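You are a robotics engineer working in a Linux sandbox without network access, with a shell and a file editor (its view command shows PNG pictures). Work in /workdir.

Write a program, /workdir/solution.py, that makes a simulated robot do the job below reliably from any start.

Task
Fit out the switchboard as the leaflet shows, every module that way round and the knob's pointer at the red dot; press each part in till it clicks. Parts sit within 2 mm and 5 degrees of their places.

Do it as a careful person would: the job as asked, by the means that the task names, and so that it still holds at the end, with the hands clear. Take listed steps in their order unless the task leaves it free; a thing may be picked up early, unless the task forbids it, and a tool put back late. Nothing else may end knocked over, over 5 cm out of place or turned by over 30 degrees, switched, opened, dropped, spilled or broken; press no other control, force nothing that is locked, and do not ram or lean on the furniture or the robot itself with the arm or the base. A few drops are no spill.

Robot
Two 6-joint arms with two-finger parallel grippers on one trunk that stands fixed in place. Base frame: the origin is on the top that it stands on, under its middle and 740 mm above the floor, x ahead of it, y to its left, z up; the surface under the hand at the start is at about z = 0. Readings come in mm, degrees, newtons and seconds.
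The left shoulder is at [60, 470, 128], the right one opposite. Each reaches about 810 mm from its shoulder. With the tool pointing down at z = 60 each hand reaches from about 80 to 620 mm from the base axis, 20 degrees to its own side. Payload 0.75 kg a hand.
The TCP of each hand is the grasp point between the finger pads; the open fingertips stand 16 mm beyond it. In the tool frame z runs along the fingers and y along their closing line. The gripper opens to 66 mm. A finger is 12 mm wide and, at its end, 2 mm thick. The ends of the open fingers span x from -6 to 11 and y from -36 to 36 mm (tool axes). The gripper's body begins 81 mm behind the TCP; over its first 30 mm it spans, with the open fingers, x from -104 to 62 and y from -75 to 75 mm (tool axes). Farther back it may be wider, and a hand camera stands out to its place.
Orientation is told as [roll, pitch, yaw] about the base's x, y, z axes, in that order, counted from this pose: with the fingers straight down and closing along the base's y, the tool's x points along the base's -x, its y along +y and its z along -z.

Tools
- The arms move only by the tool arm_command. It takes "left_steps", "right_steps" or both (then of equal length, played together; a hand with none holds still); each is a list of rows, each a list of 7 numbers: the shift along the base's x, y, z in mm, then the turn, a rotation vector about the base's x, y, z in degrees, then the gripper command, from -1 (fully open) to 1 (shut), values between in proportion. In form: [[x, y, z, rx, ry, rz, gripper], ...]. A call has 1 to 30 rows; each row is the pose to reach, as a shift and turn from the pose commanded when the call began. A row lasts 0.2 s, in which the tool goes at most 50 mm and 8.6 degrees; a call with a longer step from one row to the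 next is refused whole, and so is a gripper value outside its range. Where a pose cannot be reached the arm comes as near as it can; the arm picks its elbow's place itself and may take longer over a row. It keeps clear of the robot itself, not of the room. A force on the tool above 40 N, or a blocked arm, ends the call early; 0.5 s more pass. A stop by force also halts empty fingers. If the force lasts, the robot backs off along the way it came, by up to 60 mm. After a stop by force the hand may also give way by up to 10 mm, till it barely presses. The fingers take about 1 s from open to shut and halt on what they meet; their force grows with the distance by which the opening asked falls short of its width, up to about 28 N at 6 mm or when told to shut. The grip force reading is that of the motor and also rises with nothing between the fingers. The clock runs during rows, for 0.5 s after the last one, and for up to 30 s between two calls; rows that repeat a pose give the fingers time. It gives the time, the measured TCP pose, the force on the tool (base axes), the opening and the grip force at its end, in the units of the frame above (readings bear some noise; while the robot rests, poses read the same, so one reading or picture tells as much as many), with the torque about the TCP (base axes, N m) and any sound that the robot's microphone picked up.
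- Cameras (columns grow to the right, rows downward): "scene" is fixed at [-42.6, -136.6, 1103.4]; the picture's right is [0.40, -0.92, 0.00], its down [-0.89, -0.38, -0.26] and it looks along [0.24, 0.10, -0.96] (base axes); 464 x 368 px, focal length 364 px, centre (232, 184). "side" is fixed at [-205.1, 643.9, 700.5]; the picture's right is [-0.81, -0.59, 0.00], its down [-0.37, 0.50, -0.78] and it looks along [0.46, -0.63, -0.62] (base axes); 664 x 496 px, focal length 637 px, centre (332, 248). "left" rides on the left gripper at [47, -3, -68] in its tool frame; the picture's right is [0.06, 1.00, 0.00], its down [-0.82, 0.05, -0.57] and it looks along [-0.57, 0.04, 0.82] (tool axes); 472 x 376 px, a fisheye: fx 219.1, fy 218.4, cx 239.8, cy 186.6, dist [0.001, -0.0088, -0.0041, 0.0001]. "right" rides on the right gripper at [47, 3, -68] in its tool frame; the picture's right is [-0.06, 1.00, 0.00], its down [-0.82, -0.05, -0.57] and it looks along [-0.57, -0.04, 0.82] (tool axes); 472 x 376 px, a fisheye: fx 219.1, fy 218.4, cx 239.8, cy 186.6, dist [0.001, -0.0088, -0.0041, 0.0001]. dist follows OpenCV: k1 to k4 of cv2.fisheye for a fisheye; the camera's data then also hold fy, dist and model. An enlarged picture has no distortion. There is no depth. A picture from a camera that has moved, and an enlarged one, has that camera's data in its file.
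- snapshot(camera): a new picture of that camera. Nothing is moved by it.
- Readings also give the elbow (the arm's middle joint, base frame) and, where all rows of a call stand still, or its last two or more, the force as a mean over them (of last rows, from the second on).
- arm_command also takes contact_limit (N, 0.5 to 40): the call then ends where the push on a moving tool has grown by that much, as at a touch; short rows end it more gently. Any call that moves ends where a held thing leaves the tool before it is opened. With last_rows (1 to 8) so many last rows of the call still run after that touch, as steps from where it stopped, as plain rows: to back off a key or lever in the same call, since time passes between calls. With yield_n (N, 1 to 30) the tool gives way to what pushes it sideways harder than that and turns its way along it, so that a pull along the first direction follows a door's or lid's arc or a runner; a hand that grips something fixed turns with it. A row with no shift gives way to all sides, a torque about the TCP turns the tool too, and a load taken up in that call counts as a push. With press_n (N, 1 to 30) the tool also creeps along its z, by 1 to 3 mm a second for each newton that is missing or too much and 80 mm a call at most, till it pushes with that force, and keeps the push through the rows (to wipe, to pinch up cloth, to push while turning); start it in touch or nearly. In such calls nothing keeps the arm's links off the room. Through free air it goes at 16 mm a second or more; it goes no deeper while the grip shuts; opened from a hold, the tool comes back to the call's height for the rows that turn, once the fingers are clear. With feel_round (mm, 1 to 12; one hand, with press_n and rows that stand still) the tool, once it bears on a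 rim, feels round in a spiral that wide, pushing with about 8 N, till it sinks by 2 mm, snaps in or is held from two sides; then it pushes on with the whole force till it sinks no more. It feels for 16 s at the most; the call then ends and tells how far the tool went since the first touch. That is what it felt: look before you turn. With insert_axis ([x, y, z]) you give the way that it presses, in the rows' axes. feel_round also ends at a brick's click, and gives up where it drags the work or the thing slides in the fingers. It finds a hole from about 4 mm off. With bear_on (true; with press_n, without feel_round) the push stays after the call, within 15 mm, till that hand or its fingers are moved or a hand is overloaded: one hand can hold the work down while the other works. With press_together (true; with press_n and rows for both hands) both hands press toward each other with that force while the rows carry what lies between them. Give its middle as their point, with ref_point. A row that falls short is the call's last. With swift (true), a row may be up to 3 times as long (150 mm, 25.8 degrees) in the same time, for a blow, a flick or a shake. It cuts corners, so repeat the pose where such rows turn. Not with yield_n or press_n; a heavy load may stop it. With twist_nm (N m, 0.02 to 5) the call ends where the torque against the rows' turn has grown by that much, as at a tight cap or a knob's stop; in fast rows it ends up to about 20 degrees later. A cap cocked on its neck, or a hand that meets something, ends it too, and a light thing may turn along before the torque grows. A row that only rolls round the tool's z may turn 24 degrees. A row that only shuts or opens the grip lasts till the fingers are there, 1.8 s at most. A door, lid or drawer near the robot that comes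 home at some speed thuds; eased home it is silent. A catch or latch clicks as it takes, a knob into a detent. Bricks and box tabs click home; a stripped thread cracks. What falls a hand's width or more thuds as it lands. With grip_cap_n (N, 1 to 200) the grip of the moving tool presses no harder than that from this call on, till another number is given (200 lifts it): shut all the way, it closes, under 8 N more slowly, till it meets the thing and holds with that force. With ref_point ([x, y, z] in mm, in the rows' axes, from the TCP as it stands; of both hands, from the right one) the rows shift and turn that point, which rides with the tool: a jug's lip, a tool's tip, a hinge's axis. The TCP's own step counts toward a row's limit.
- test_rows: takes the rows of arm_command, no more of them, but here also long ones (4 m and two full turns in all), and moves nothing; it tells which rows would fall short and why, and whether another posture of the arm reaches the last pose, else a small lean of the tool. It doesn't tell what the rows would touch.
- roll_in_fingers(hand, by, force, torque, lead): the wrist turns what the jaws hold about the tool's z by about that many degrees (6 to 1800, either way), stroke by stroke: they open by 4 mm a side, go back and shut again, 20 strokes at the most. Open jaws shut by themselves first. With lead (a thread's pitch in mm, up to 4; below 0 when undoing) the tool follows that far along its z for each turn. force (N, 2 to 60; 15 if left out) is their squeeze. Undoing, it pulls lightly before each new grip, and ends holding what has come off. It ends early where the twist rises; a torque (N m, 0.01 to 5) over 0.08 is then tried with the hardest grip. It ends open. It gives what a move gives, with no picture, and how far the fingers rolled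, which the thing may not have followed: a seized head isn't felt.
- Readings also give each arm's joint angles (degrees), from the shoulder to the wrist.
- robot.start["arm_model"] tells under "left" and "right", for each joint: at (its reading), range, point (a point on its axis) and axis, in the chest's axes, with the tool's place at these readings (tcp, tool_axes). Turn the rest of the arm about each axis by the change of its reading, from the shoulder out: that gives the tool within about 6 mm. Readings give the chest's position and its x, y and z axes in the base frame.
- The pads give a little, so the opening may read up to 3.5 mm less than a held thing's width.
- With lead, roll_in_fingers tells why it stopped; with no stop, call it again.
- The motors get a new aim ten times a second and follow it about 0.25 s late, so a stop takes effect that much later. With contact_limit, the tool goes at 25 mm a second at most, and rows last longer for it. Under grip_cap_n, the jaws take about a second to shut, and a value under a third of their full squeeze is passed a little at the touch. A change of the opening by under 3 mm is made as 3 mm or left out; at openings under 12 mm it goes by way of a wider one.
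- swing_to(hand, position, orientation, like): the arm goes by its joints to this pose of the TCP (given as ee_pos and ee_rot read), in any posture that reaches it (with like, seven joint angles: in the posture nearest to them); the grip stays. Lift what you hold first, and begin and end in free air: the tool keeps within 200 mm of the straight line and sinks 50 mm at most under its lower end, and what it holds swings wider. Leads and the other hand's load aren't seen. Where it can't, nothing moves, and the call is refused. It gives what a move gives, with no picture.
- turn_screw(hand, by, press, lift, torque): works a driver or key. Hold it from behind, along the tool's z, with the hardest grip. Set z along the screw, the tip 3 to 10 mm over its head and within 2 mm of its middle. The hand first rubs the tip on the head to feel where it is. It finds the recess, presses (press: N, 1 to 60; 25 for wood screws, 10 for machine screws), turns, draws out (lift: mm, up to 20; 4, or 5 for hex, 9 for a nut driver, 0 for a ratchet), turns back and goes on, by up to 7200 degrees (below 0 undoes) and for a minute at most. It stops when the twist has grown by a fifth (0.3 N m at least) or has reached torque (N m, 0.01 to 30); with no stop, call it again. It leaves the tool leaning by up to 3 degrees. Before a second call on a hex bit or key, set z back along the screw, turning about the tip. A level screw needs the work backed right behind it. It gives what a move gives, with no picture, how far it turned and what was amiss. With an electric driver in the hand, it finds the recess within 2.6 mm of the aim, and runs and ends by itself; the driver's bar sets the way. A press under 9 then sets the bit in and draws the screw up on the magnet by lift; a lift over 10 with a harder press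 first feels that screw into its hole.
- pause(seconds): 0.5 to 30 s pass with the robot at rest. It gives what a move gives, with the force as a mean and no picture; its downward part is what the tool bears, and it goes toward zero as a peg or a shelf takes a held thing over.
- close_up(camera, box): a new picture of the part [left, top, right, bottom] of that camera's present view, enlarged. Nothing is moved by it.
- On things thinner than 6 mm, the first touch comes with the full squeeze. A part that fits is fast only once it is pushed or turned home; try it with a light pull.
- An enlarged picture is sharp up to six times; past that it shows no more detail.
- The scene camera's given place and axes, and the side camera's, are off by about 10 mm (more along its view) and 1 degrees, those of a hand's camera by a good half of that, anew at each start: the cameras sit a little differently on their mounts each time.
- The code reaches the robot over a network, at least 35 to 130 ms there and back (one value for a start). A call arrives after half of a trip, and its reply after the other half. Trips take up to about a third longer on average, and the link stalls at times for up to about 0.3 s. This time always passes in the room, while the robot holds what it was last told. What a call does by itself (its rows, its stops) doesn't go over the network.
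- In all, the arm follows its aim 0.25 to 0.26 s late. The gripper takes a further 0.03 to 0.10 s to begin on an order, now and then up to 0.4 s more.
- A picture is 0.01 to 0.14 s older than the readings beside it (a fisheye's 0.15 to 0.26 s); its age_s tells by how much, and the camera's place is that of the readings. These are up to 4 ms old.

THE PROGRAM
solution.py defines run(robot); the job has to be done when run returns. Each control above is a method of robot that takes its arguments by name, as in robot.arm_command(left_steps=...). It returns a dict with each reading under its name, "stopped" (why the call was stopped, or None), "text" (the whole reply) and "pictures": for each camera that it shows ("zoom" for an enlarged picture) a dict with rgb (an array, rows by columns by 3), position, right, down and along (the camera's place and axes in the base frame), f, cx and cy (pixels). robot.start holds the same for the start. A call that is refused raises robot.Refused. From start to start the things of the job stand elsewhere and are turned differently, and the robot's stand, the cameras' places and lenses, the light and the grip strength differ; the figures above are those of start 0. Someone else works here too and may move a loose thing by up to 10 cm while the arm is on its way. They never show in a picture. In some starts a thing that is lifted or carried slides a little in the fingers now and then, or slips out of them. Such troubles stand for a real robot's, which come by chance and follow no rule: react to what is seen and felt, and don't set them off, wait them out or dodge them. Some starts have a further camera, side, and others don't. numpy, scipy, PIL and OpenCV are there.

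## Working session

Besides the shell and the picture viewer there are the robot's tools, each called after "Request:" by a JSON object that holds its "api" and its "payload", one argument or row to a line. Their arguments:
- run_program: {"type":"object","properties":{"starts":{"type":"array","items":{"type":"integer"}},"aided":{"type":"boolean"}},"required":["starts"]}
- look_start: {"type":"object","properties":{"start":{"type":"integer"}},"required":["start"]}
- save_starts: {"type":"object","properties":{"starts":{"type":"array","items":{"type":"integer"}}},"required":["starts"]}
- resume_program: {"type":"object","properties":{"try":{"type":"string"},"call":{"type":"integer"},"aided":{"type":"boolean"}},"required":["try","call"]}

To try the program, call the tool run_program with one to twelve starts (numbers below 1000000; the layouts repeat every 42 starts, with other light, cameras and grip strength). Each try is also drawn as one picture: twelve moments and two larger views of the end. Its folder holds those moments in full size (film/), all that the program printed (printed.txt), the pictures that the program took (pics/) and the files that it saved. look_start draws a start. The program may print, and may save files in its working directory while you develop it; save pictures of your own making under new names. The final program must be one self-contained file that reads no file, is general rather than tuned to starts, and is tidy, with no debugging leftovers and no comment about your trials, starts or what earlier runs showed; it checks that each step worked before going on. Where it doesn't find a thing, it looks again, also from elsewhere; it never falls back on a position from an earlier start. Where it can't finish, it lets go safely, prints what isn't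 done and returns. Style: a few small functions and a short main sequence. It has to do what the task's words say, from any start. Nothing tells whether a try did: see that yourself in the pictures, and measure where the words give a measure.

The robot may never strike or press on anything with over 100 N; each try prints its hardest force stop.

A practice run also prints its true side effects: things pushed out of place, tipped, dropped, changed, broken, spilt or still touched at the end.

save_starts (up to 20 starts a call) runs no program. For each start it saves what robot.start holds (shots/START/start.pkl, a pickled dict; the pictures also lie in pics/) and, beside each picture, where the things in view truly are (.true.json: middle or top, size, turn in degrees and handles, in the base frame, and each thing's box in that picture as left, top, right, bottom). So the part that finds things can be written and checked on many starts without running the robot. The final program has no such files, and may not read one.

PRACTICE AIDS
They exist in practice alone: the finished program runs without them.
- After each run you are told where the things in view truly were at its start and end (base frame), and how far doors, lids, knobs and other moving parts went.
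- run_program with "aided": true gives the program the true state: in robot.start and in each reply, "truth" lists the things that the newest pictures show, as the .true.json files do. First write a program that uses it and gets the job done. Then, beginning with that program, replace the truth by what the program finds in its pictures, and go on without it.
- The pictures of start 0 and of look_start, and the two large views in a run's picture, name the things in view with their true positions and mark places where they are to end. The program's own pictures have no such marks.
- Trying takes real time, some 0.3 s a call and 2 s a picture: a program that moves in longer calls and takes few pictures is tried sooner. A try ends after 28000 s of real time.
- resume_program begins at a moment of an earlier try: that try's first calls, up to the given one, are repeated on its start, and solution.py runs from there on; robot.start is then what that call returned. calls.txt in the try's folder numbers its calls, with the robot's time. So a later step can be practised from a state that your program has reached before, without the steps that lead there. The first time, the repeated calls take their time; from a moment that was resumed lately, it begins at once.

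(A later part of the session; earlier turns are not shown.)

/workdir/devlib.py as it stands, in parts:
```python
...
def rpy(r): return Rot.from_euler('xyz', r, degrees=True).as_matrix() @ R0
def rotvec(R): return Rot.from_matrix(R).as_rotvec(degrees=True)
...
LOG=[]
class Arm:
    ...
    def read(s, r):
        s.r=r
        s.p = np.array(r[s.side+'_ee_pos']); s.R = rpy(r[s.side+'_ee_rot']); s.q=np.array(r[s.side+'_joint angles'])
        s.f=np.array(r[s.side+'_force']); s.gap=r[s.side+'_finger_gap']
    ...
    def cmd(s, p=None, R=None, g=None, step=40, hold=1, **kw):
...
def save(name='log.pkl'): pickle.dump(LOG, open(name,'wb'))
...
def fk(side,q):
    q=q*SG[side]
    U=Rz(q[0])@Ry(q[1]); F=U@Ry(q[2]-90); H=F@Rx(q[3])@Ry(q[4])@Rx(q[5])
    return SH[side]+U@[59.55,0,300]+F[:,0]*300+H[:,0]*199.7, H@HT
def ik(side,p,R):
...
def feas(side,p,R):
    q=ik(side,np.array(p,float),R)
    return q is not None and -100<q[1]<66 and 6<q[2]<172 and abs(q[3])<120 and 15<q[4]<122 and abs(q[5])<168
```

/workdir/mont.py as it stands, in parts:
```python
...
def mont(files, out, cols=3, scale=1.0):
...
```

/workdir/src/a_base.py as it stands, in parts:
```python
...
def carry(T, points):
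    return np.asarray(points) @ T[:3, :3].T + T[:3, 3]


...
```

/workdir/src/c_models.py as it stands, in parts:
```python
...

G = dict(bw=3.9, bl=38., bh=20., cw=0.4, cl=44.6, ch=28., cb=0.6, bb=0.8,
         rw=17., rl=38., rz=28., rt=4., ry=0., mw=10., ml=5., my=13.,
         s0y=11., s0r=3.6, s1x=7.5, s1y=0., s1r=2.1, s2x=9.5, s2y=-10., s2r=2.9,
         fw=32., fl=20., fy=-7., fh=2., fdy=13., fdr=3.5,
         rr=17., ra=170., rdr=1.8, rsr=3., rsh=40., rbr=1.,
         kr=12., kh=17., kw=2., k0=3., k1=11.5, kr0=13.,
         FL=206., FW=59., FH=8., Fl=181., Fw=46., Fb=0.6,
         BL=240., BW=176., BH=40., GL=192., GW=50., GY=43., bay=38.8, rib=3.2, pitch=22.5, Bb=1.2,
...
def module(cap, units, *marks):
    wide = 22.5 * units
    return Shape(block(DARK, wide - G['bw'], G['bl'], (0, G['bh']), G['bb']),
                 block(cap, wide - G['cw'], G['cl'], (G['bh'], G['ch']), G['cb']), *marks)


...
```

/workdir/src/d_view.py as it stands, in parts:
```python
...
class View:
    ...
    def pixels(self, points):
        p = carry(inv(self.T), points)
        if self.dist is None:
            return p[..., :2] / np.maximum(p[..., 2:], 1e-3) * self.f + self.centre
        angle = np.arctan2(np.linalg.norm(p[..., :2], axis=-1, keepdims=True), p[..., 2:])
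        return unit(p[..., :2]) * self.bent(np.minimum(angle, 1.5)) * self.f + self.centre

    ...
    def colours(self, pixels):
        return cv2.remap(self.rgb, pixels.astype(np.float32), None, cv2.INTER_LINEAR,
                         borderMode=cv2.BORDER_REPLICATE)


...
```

View /workdir/v/a.png

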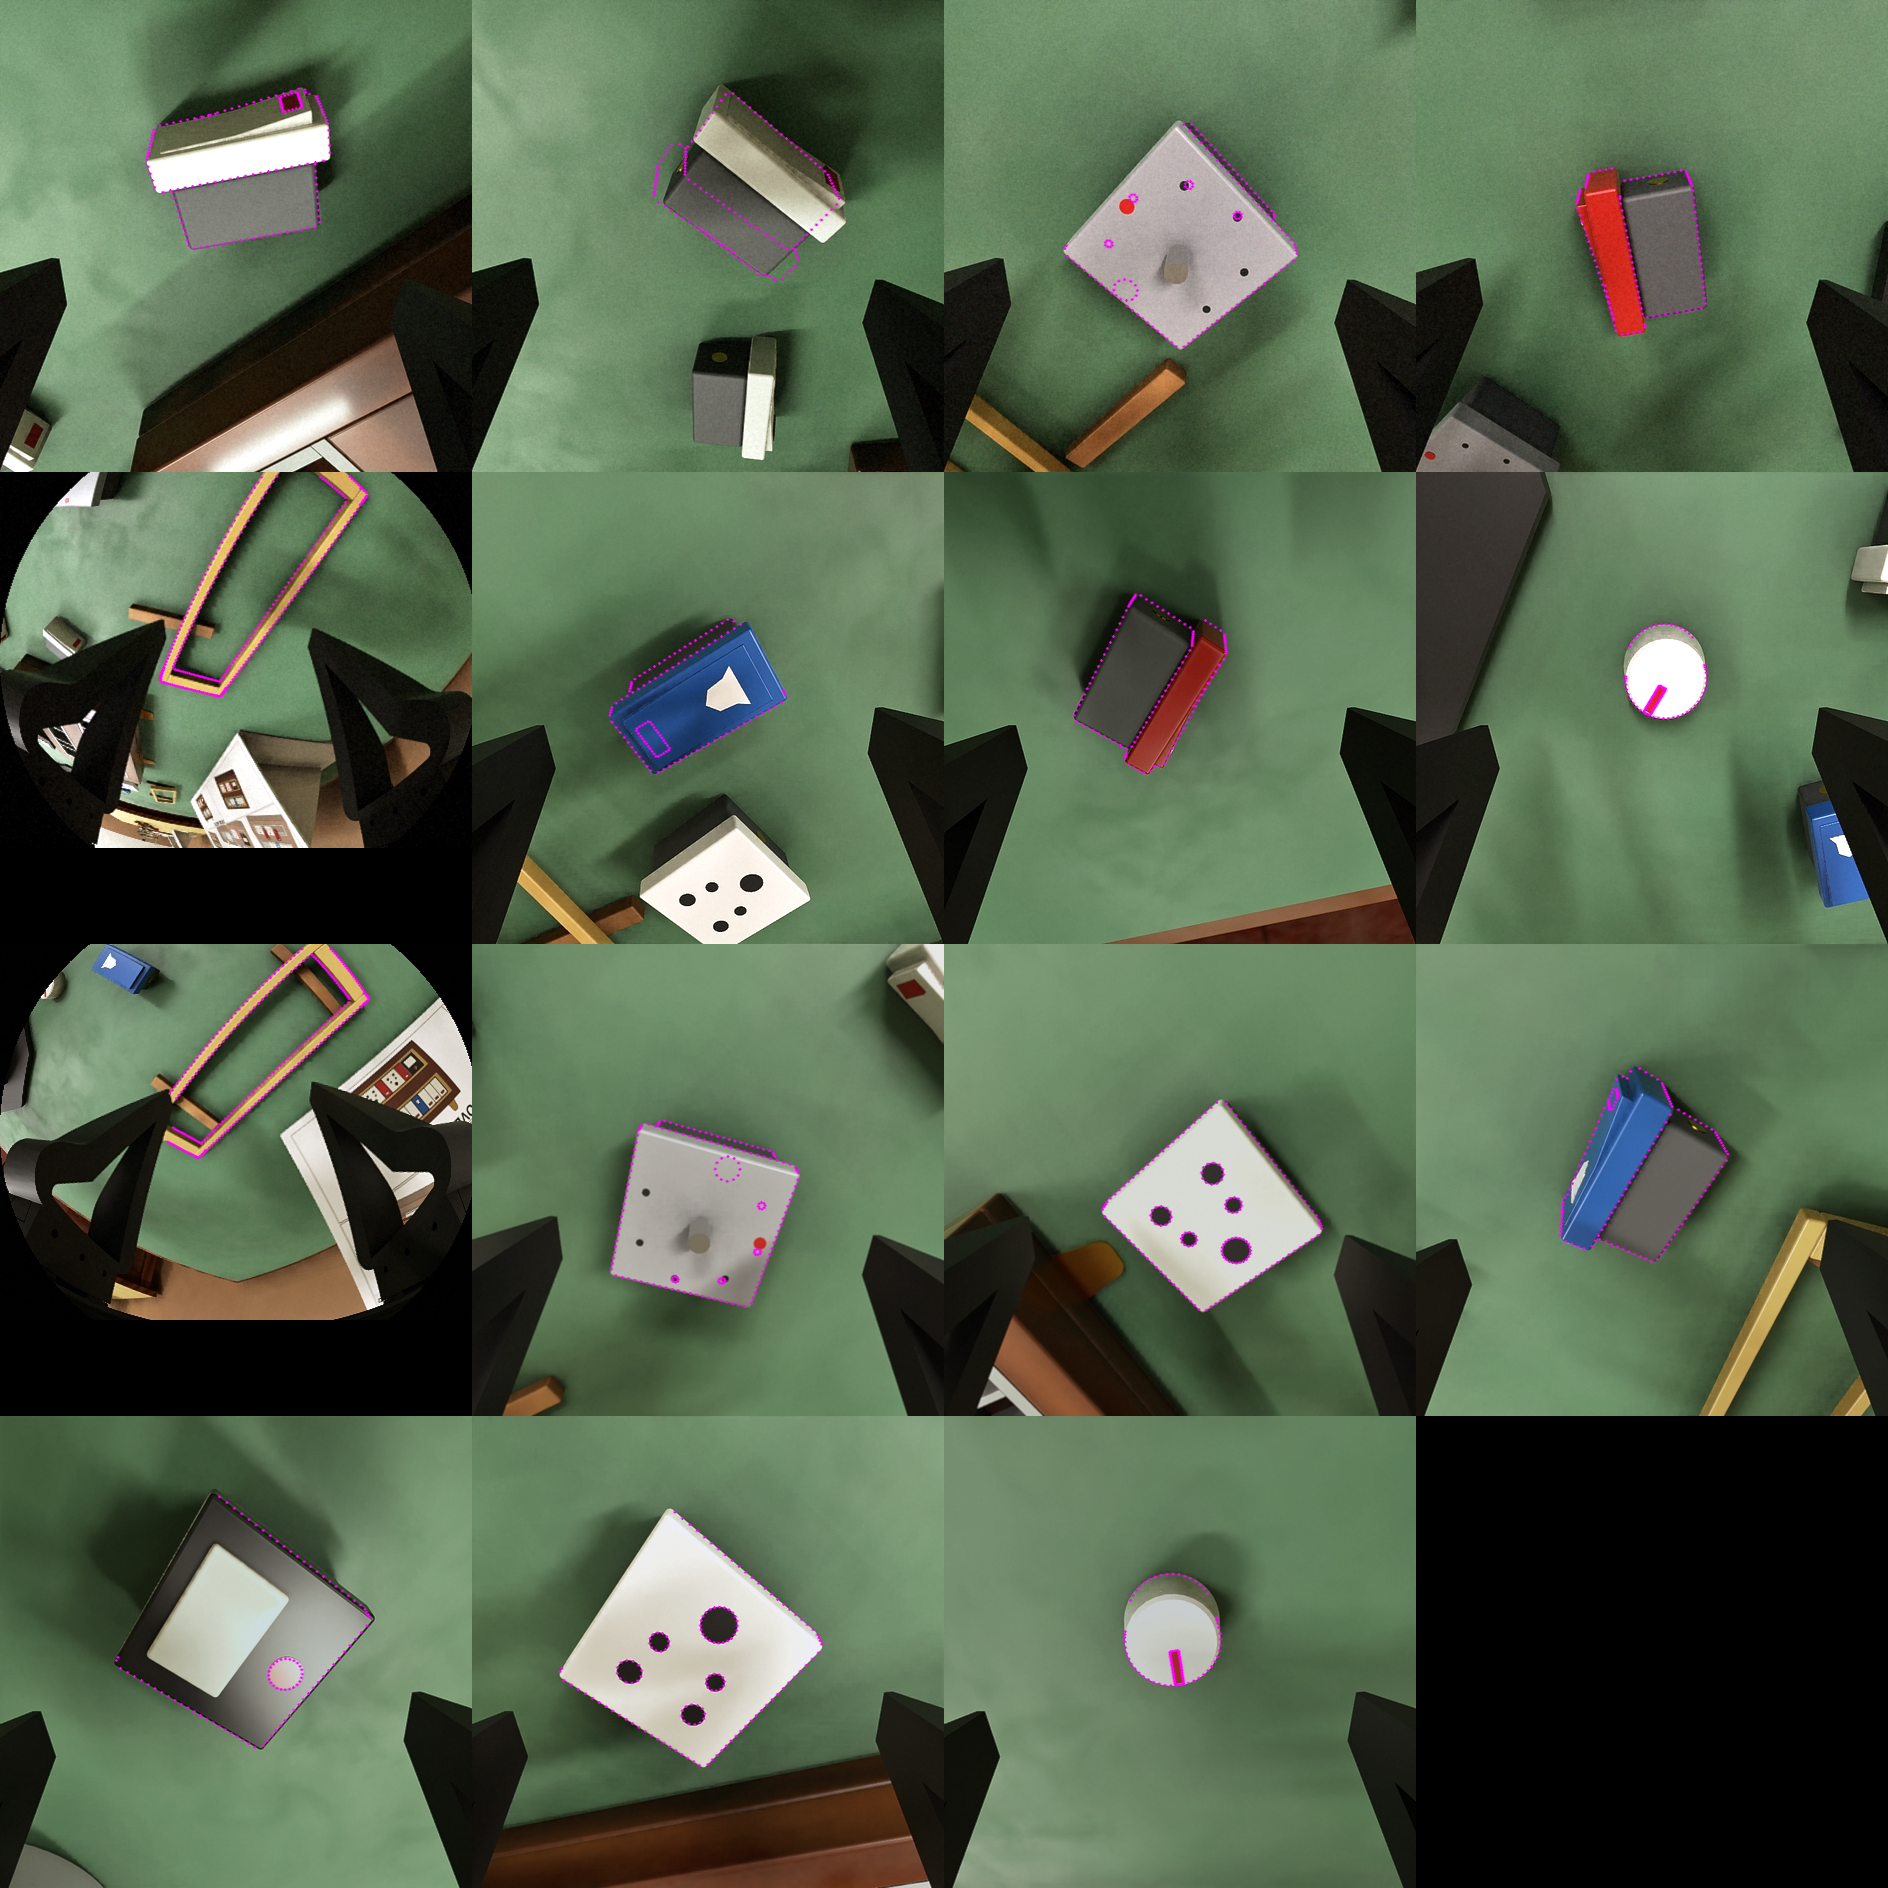

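```bash
cd /workdir; cat > t6b.py <<'EOF'
def rectify(v,T,z,s=8):
    xs=(np.arange(50*s)+.5)/s-25; gx,gy=np.meshgrid(xs,-xs)
    im=np.clip(v.colours(v.pixels(carry(T,np.stack([gx,gy,gx*0+z],-1)))),0,255).astype('u1')[...,::-1].copy()
    for k in range(-20,25,5):
        for j in range(-20,25,5): cv2.circle(im,((k+25)*s,(j+25)*s),1,(0,255,255),-1)
    return im
ims=[]
for o in obs:
    if o['kind'] in('regulator','fuse') or (o['kind']=='bell' and o['T'][2,2]>.5):
        k=o['kind']; sh=module({'regulator':GREY,'fuse':BLACK,'bell':BLUE}[k],1 if k=='bell' else 2)
        T,_=fit(o['views'],sh,o['T0'],o['others'],sigma=(5,5,5,1,1,3),start=o['T'])
        ims.append(rectify(o['views'][0],T,28.6))
mont(ims,'v/a.png',4)
EOF
python3 - <<'EOF'
s=open('src/c_models.py').read()
s=s.replace("bw=3.9, bl=38., bh=20., cw=0.4, cl=44.6, ch=28., cb=0.6, bb=0.8,","bw=4.8, bl=37.3, bh=19.6, cw=0.4, cl=44.6, ch=28.6, cb=0.8, bb=0.5,")
s=s.replace("rw=17., rl=38., rz=28., rt=4., ry=0., mw=10., ml=5., my=13.,","rw=15., rl=38.2, rz=29.1, rt=4.1, ry=0., mw=10.3, ml=4.6, my=14.8,")
s=s.replace("s0y=11., s0r=3.6, s1x=7.5, s1y=0., s1r=2.1, s2x=9.5, s2y=-10., s2r=2.9,","s0y=11.46, s0r=4.1, s1x=8.15, s1y=0., s1r=2.25, s2x=9.45, s2y=-10.4, s2r=2.95,")
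s=s.replace("fdy=13., fdr=3.5","fdy=14., fdr=4.1").replace("kr=12., kh=17., kw=2., k0=3., k1=11.5","kr=12.9, kh=17., kw=2.45, k0=2.2, k1=12.7").replace("FW=59., FH=8., Fl=181., Fw=46.","FW=58.8, FH=8., Fl=182., Fw=47.")
open('src/c_models.py','w').write(s)
EOF
python3 t6.py >/dev/null
cat > exp3.py <<'EOF'
def run(robot):
    A=Arm(robot,'right')
    q0=ik('right',np.array([330,-200,120.]),rpy([0,0,40]))
    S=np.array([.5,.5,.7,1,1,1.])
    def go(q,hold=1,tag=''):
        A.cmd(*fk('right',q),hold=hold); rec(q,tag)
    def rec(q,tag):
        qm=ik('right',A.p,A.R); LOG.append(dict(q=q,qm=qm,r={k:v for k,v in A.r.items() if k.startswith('right')},t=A.r['time']))
        print(tag,A.r['time'],(q-q0)/S,(qm-q0),A.f,A.r['right_wrist_torque'])
    go(q0-4*S); 
    for x in (0,0,0,0,.2,.4,.6,.6,.3,0,-.3,-.6,-.9,-1.2,-1.5,-1.8,-2.1,-2.4,-2.4): go(q0+x*S)
    for k in range(3):
        A.read(robot.pause(seconds=3)); rec(q0-2.4*S,'pause')
    def dither(x,amp,n):
        rows=[]
        for k in range(n+1):
            p,R=fk('right',q0+S*(x+amp*(-1)**k*(1-k/n)))
            rows.append([*(p-A.cp),*rotvec(R@A.cR.T),-1])
        A.read(robot.arm_command(right_steps=rows)); A.cp,A.cR=p,R; rec(q0+S*x,f'dither{amp},{n}')
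    for x in (0,.2,0,-.2,0): dither(x,1.8,10)
    for x in (1,0,-1,0): dither(x,1.2,5)
    # sag over postures
    rng=np.random.default_rng(0)
    for k in range(200):
        r=rng.uniform(180,585); a=np.radians(rng.uniform(-5,20)); p=np.array([60+r*np.cos(a)*.0,-470,rng.uniform(90,200)])+[r*np.cos(a+.3),r*np.sin(a+.3),0]
        R=rpy([rng.uniform(-20,20),rng.uniform(-30,20),rng.uniform(-100,100)])
        if not feas('right',p,R) or p[0]>430 and p[1]>-290: continue
        q0=ik('right',p,R); A.cmd(p,R); dither(0,2.5,12)
        if len(LOG)>55: break
    save()
EOF
cat devlib.py exp3.py > solution.py
```

```text
(no output)
```

View /workdir/v/a.png

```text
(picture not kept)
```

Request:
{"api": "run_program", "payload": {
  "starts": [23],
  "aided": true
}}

```text
start 23: the program crashed; ended at 32 s after 24 calls; force stops 0; side effects: none; picture: runs/009_start23/film.png
truly, at the start (base frame, mm): switch box middle [304.0, 57.0, 20.0], turned -80.0 degrees; light switch module middle [219.0, -175.0, 10.0], turned -160.0 degrees; light switch module middle [328.0, 244.0, 10.0], turned 45.0 degrees; light switch module middle [31.0, 212.0, 10.0], turned 138.0 degrees; bell push module middle [367.0, -272.0, 10.0], turned -3.0 degrees; light switch module middle [140.0, 135.0, 10.0], turned -106.0 degrees; light switch module middle [175.0, -287.0, 10.0], turned 93.0 degrees; fan regulator module middle [342.0, 326.0, 20.0], turned -110.0 degrees; fuse module middle [107.0, -28.0, 15.0], turned -102.0 degrees; power switch module middle [175.0, 324.0, 10.0], turned 90.0 degrees; socket module middle [316.0, -160.0, 15.0], turned -178.0 degrees; power switch module middle [48.0, -144.0, 10.0], turned -113.0 degrees; socket module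 middle [200.0, 242.0, 15.0], turned 142.0 degrees; regulator knob middle [351.0, -373.0, 9.0], turned -53.0 degrees; cover frame middle [453.0, 346.0, 12.0], turned -96.0 degrees; cover frame middle [447.0, -249.0, 12.0], turned -81.0 degrees
truly, at the end (base frame, mm): switch box middle [304.0, 57.0, 20.0], turned -80.0 degrees; light switch module middle [219.0, -175.0, 10.0], turned -160.0 degrees; light switch module middle [328.0, 244.0, 10.0], turned 45.0 degrees; light switch module middle [31.0, 212.0, 10.0], turned 138.0 degrees; bell push module middle [367.0, -272.0, 10.0], turned -3.0 degrees; light switch module middle [140.0, 135.0, 10.0], turned -106.0 degrees; light switch module middle [175.0, -287.0, 10.0], turned 93.0 degrees; fan regulator module middle [342.0, 326.0, 20.0], turned -110.0 degrees; fuse module middle [107.0, -28.0, 15.0], turned -102.0 degrees; power switch module middle [175.0, 324.0, 10.0], turned 90.0 degrees; socket module middle [316.0, -160.0, 15.0], turned -178.0 degrees; power switch module middle [48.0, -144.0, 10.0], turned -113.0 degrees; socket module middle [200.0, 242.0, 15.0], turned 142.0 degrees; regulator knob middle [351.0, -373.0, 9.0], turned -53.0 degrees; cover frame middle [453.0, 346.0, 12.0], turned -96.0 degrees; cover frame middle [447.0, -249.0, 12.0], turned -81.0 degrees

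 10.0 [0.6 0.6 0.6 0.6 0.6 0.6] [-0.69 -1.13  0.56  1.93  0.93 -0.89] [1.3 0.9 3.1] [0.06, -0.18, 0.07]
 11.0 [0.3 0.3 0.3 0.3 0.3 0.3] [-0.67 -1.07  0.56  1.64  1.19 -0.77] [-5.1 -4.8 -0.9] [0.2, -0.07, 0.0]
 11.9 [0. 0. 0. 0. 0. 0.] [-0.68 -1.05  0.49  1.62  1.05 -1.18] [-4.1 -3.6 -1.8] [-0.09, 0.16, -0.07]
 12.9 [-0.3 -0.3 -0.3 -0.3 -0.3 -0.3] [-0.7  -1.06  0.38  1.07  0.91 -1.13] [-5.7 -5.8 -2.9] [-0.08, 0.17, 0.0]
 13.9 [-0.6 -0.6 -0.6 -0.6 -0.6 -0.6] [-0.83 -1.05  0.14  0.93  0.56 -1.72] [-5.4 -3.9 -2.7] [0.05, 0.04, -0.01]
 14.9 [-0.9 -0.9 -0.9 -0.9 -0.9 -0.9] [-1.09 -1.07 -0.08  0.37  0.22 -1.9 ] [-2.8 -1.8 -1.8] [-0.12, 0.19, -0.01]
 15.8 [-1.2 -1.2 -1.2 -1.2 -1.2 -1.2] [-1.34 -1.06 -0.38  0.25 -0.07 -2.62] [-2.6 -1.6 -2.1] [-0.12, 0.16, -0.04]
 16.8 [-1.5 -1.5 -1.5 -1.5 -1.5 -1.5] [-1.46 -1.07 -0.78  0.02 -0.05 -2.57] [-2.  -1.4 -2.9] [-0.04, 0.13, -0.04]
 17.8 [-1.8 -1.8 -1.8 -1.8 -1.8 -1.8] [-1.63 -1.08 -0.83 -0.09 -0.69 -3.2 ] [-1.4 -0.3 -2.5] [-0.09, 0.2, -0.03]
 18.8 [-2.1 -2.1 -2.1 -2.1 -2.1 -2.1] [-1.77 -1.07 -1.07 -0.52 -0.95 -3.2 ] [ 0.3  0.9 -3. ] [-0.15, 0.2, 0.0]
 19.7 [-2.4 -2.4 -2.4 -2.4 -2.4 -2.4] [-1.9  -1.17 -1.21 -0.71 -1.21 -3.76] [-3.3 -3.1 -3.7] [-0.07, 0.19, -0.07]
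 20.8 [-2.4 -2.4 -2.4 -2.4 -2.4 -2.4] [-1.91 -1.19 -1.28 -0.71 -1.22 -3.77] [-1.9 -1.9 -4.3] [-0.04, 0.17, -0.04]
pause 24.3 [-2.4 -2.4 -2.4 -2.4 -2.4 -2.4] [-1.98 -1.19 -1.49 -0.81 -1.21 -3.8 ] [-0.4  0.5 -2.5] [-0.02, 0.12, -0.03]
pause 27.9 [-2.4 -2.4 -2.4 -2.4 -2.4 -2.4] [-1.99 -1.26 -1.53 -0.82 -1.3  -3.81] [ 0.8  1.2 -1.8] [0.0, 0.1, -0.04]
pause 31.5 [-2.4 -2.4 -2.4 -2.4 -2.4 -2.4] [-2.   -1.31 -1.57 -0.82 -1.31 -3.81] [ 1.9  0.1 -0.8] [-0.05, 0.14, 0.0]
Traceback (most recent call last):
  File "solution.py", line 83, in run
    for x in (0,.2,0,-.2,0): dither(x,1.8,10)
                             ~~~~~~^^^^^^^^^^
  File "solution.py", line 82, in dither
    A.read(robot.arm_command(right_steps=rows)); A.cp,A.cR=p,R; rec(q0+S*x,f'dither{amp},{n}')
           ~~~~~~~~~~~~~~~~~^^^^^^^^^^^^^^^^^^
Refused: row 1 steps farther than a row can; nothing moved
```

```bash
cd /workdir; head -32 runs/009_start23/printed.txt | sed 's/\[ *\([-0-9.]*\) [^]]*\]/\1/'
```

```text
 2.0 -4. [-2.55 -1.27 -3.3  -2.75 -3.06 -5.11] [7.9 7.6 2.2] [-0.17, 0.11, 0.0]
 3.2 0. [-0.81 -1.28  0.05  0.99  0.36 -1.13] [2.1 1.5 3.1] [0.08, -0.19, 0.01]
 4.1 0. [-0.8  -1.25  0.08  1.    0.4  -1.11] [1.2 0.5 3.1] [0.07, -0.23, 0.01]
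 5.1 0. [-0.78 -1.27  0.17  1.01  0.43 -1.1 ] [1.8 1.2 2. ] [0.06, -0.16, 0.04]
 6.1 0. [-0.77 -1.29  0.26  1.01  0.36 -1.09] [ 2.1 -0.4  1.5] [0.05, -0.18, 0.07]
 7.0 0.2 [-0.79 -1.22  0.23  1.35  0.7  -1.12] [ 1.2 -0.9  1.7] [0.1, -0.21, 0.02]
 8.0 0.4 [-0.81 -1.18  0.22  1.58  0.95 -1.1 ] [0.6 0.4 2.6] [0.06, -0.19, 0.01]
 9.0 0.6 [-0.69 -1.16  0.54  1.92  0.88 -0.89] [1.8 1.1 3.5] [0.08, -0.16, 0.06]
 10.0 0.6 [-0.69 -1.13  0.56  1.93  0.93 -0.89] [1.3 0.9 3.1] [0.06, -0.18, 0.07]
 11.0 0.3 [-0.67 -1.07  0.56  1.64  1.19 -0.77] [-5.1 -4.8 -0.9] [0.2, -0.07, 0.0]
 11.9 0. [-0.68 -1.05  0.49  1.62  1.05 -1.18] [-4.1 -3.6 -1.8] [-0.09, 0.16, -0.07]
 12.9 -0.3 [-0.7  -1.06  0.38  1.07  0.91 -1.13] [-5.7 -5.8 -2.9] [-0.08, 0.17, 0.0]
 13.9 -0.6 [-0.83 -1.05  0.14  0.93  0.56 -1.72] [-5.4 -3.9 -2.7] [0.05, 0.04, -0.01]
 14.9 -0.9 [-1.09 -1.07 -0.08  0.37  0.22 -1.9 ] [-2.8 -1.8 -1.8] [-0.12, 0.19, -0.01]
 15.8 -1.2 [-1.34 -1.06 -0.38  0.25 -0.07 -2.62] [-2.6 -1.6 -2.1] [-0.12, 0.16, -0.04]
 16.8 -1.5 [-1.46 -1.07 -0.78  0.02 -0.05 -2.57] [-2.  -1.4 -2.9] [-0.04, 0.13, -0.04]
 17.8 -1.8 [-1.63 -1.08 -0.83 -0.09 -0.69 -3.2 ] [-1.4 -0.3 -2.5] [-0.09, 0.2, -0.03]
 18.8 -2.1 [-1.77 -1.07 -1.07 -0.52 -0.95 -3.2 ] [ 0.3  0.9 -3. ] [-0.15, 0.2, 0.0]
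 19.7 -2.4 [-1.9  -1.17 -1.21 -0.71 -1.21 -3.76] [-3.3 -3.1 -3.7] [-0.07, 0.19, -0.07]
 20.8 -2.4 [-1.91 -1.19 -1.28 -0.71 -1.22 -3.77] [-1.9 -1.9 -4.3] [-0.04, 0.17, -0.04]
pause 24.3 -2.4 [-1.98 -1.19 -1.49 -0.81 -1.21 -3.8 ] [-0.4  0.5 -2.5] [-0.02, 0.12, -0.03]
pause 27.9 -2.4 [-1.99 -1.26 -1.53 -0.82 -1.3  -3.81] [ 0.8  1.2 -1.8] [0.0, 0.1, -0.04]
pause 31.5 -2.4 [-2.   -1.31 -1.57 -0.82 -1.31 -3.81] [ 1.9  0.1 -0.8] [-0.05, 0.14, 0.0]
Traceback (most recent call last):
  File "solution.py", line 83, in run
    for x in (0,.2,0,-.2,0): dither(x,1.8,10)
                             ~~~~~~^^^^^^^^^^
  File "solution.py", line 82, in dither
```

```bash
cd /workdir; cat > exp3.py <<'EOF'
def run(robot):
    A=Arm(robot,'right')
    q0=ik('right',np.array([330,-100,90.]),rpy([0,0,40]))
    S=np.array([.3,.8,.3,.3,.3,.5])
    def go(q,hold=1,tag=''):
        A.cmd(*fk('right',q),hold=hold); rec(q,tag)
    def rec(q,tag):
        qm=ik('right',A.p,A.R); LOG.append(dict(tag=tag,q=q,qm=qm,r={k:v for k,v in A.r.items() if k.startswith('right')},t=A.r['time']))
        print(tag,np.round(((q-q0)/S)[0],2),(qm-q),A.p-fk('right',q)[0],A.f)
    def dither(x,amps,tag='d'):
        rows=[]
        for a in amps:
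            p,R=fk('right',q0+S*(x+a))
            rows.append([*(p-A.cp),*rotvec(R@A.cR.T),-1])
        A.read(robot.arm_command(right_steps=rows)); A.cp,A.cR=p,R; rec(q0+S*x,tag)
    go(q0-[0,6,0,0,0,0])
    for x in (-4,0,4,0,-4,0,4,0,-4,0): go(q0+x*S,tag='big')
    for x in (0,.3,0,-.3,0,.3): dither(x,[2*(-1)**k*(1-k/10) for k in range(11)],'d1')
    for x in (0,.3,0,-.3,0,.3): dither(x,[2*(-1)**(k//2)*(1-(k//2)/7) for k in range(15)],'d2')
    for x in (0,.3,0,-.3,0,.3): dither(x,[-2,-3,-3,-2.5,-2,-1.5,-1,-.5,0,0],'one')
    rng=np.random.default_rng(0); n=0
    for k in range(200):
        r=rng.uniform(180,585); a=rng.uniform(0.1,.6); p=np.array([60+r*np.cos(a),-470+r*np.sin(a),rng.uniform(100,200)])
        R=rpy([rng.uniform(-20,20),rng.uniform(-30,20),rng.uniform(-60,100)])
        if not feas('right',p,R) or p[0]>430 and p[1]>-300: continue
        q0=ik('right',p,R)
        if q0[2]<25: continue
        A.cmd(p,R)
        dither(0,[2,3,3,2,1,0,0],'sag-'); dither(0,[-2,-3,-3,-2,-1,0,0],'sag+'); n+=1
        if n>=20: break
    save()
EOF
cat devlib.py exp3.py > solution.py
```

```text
(no output)
```

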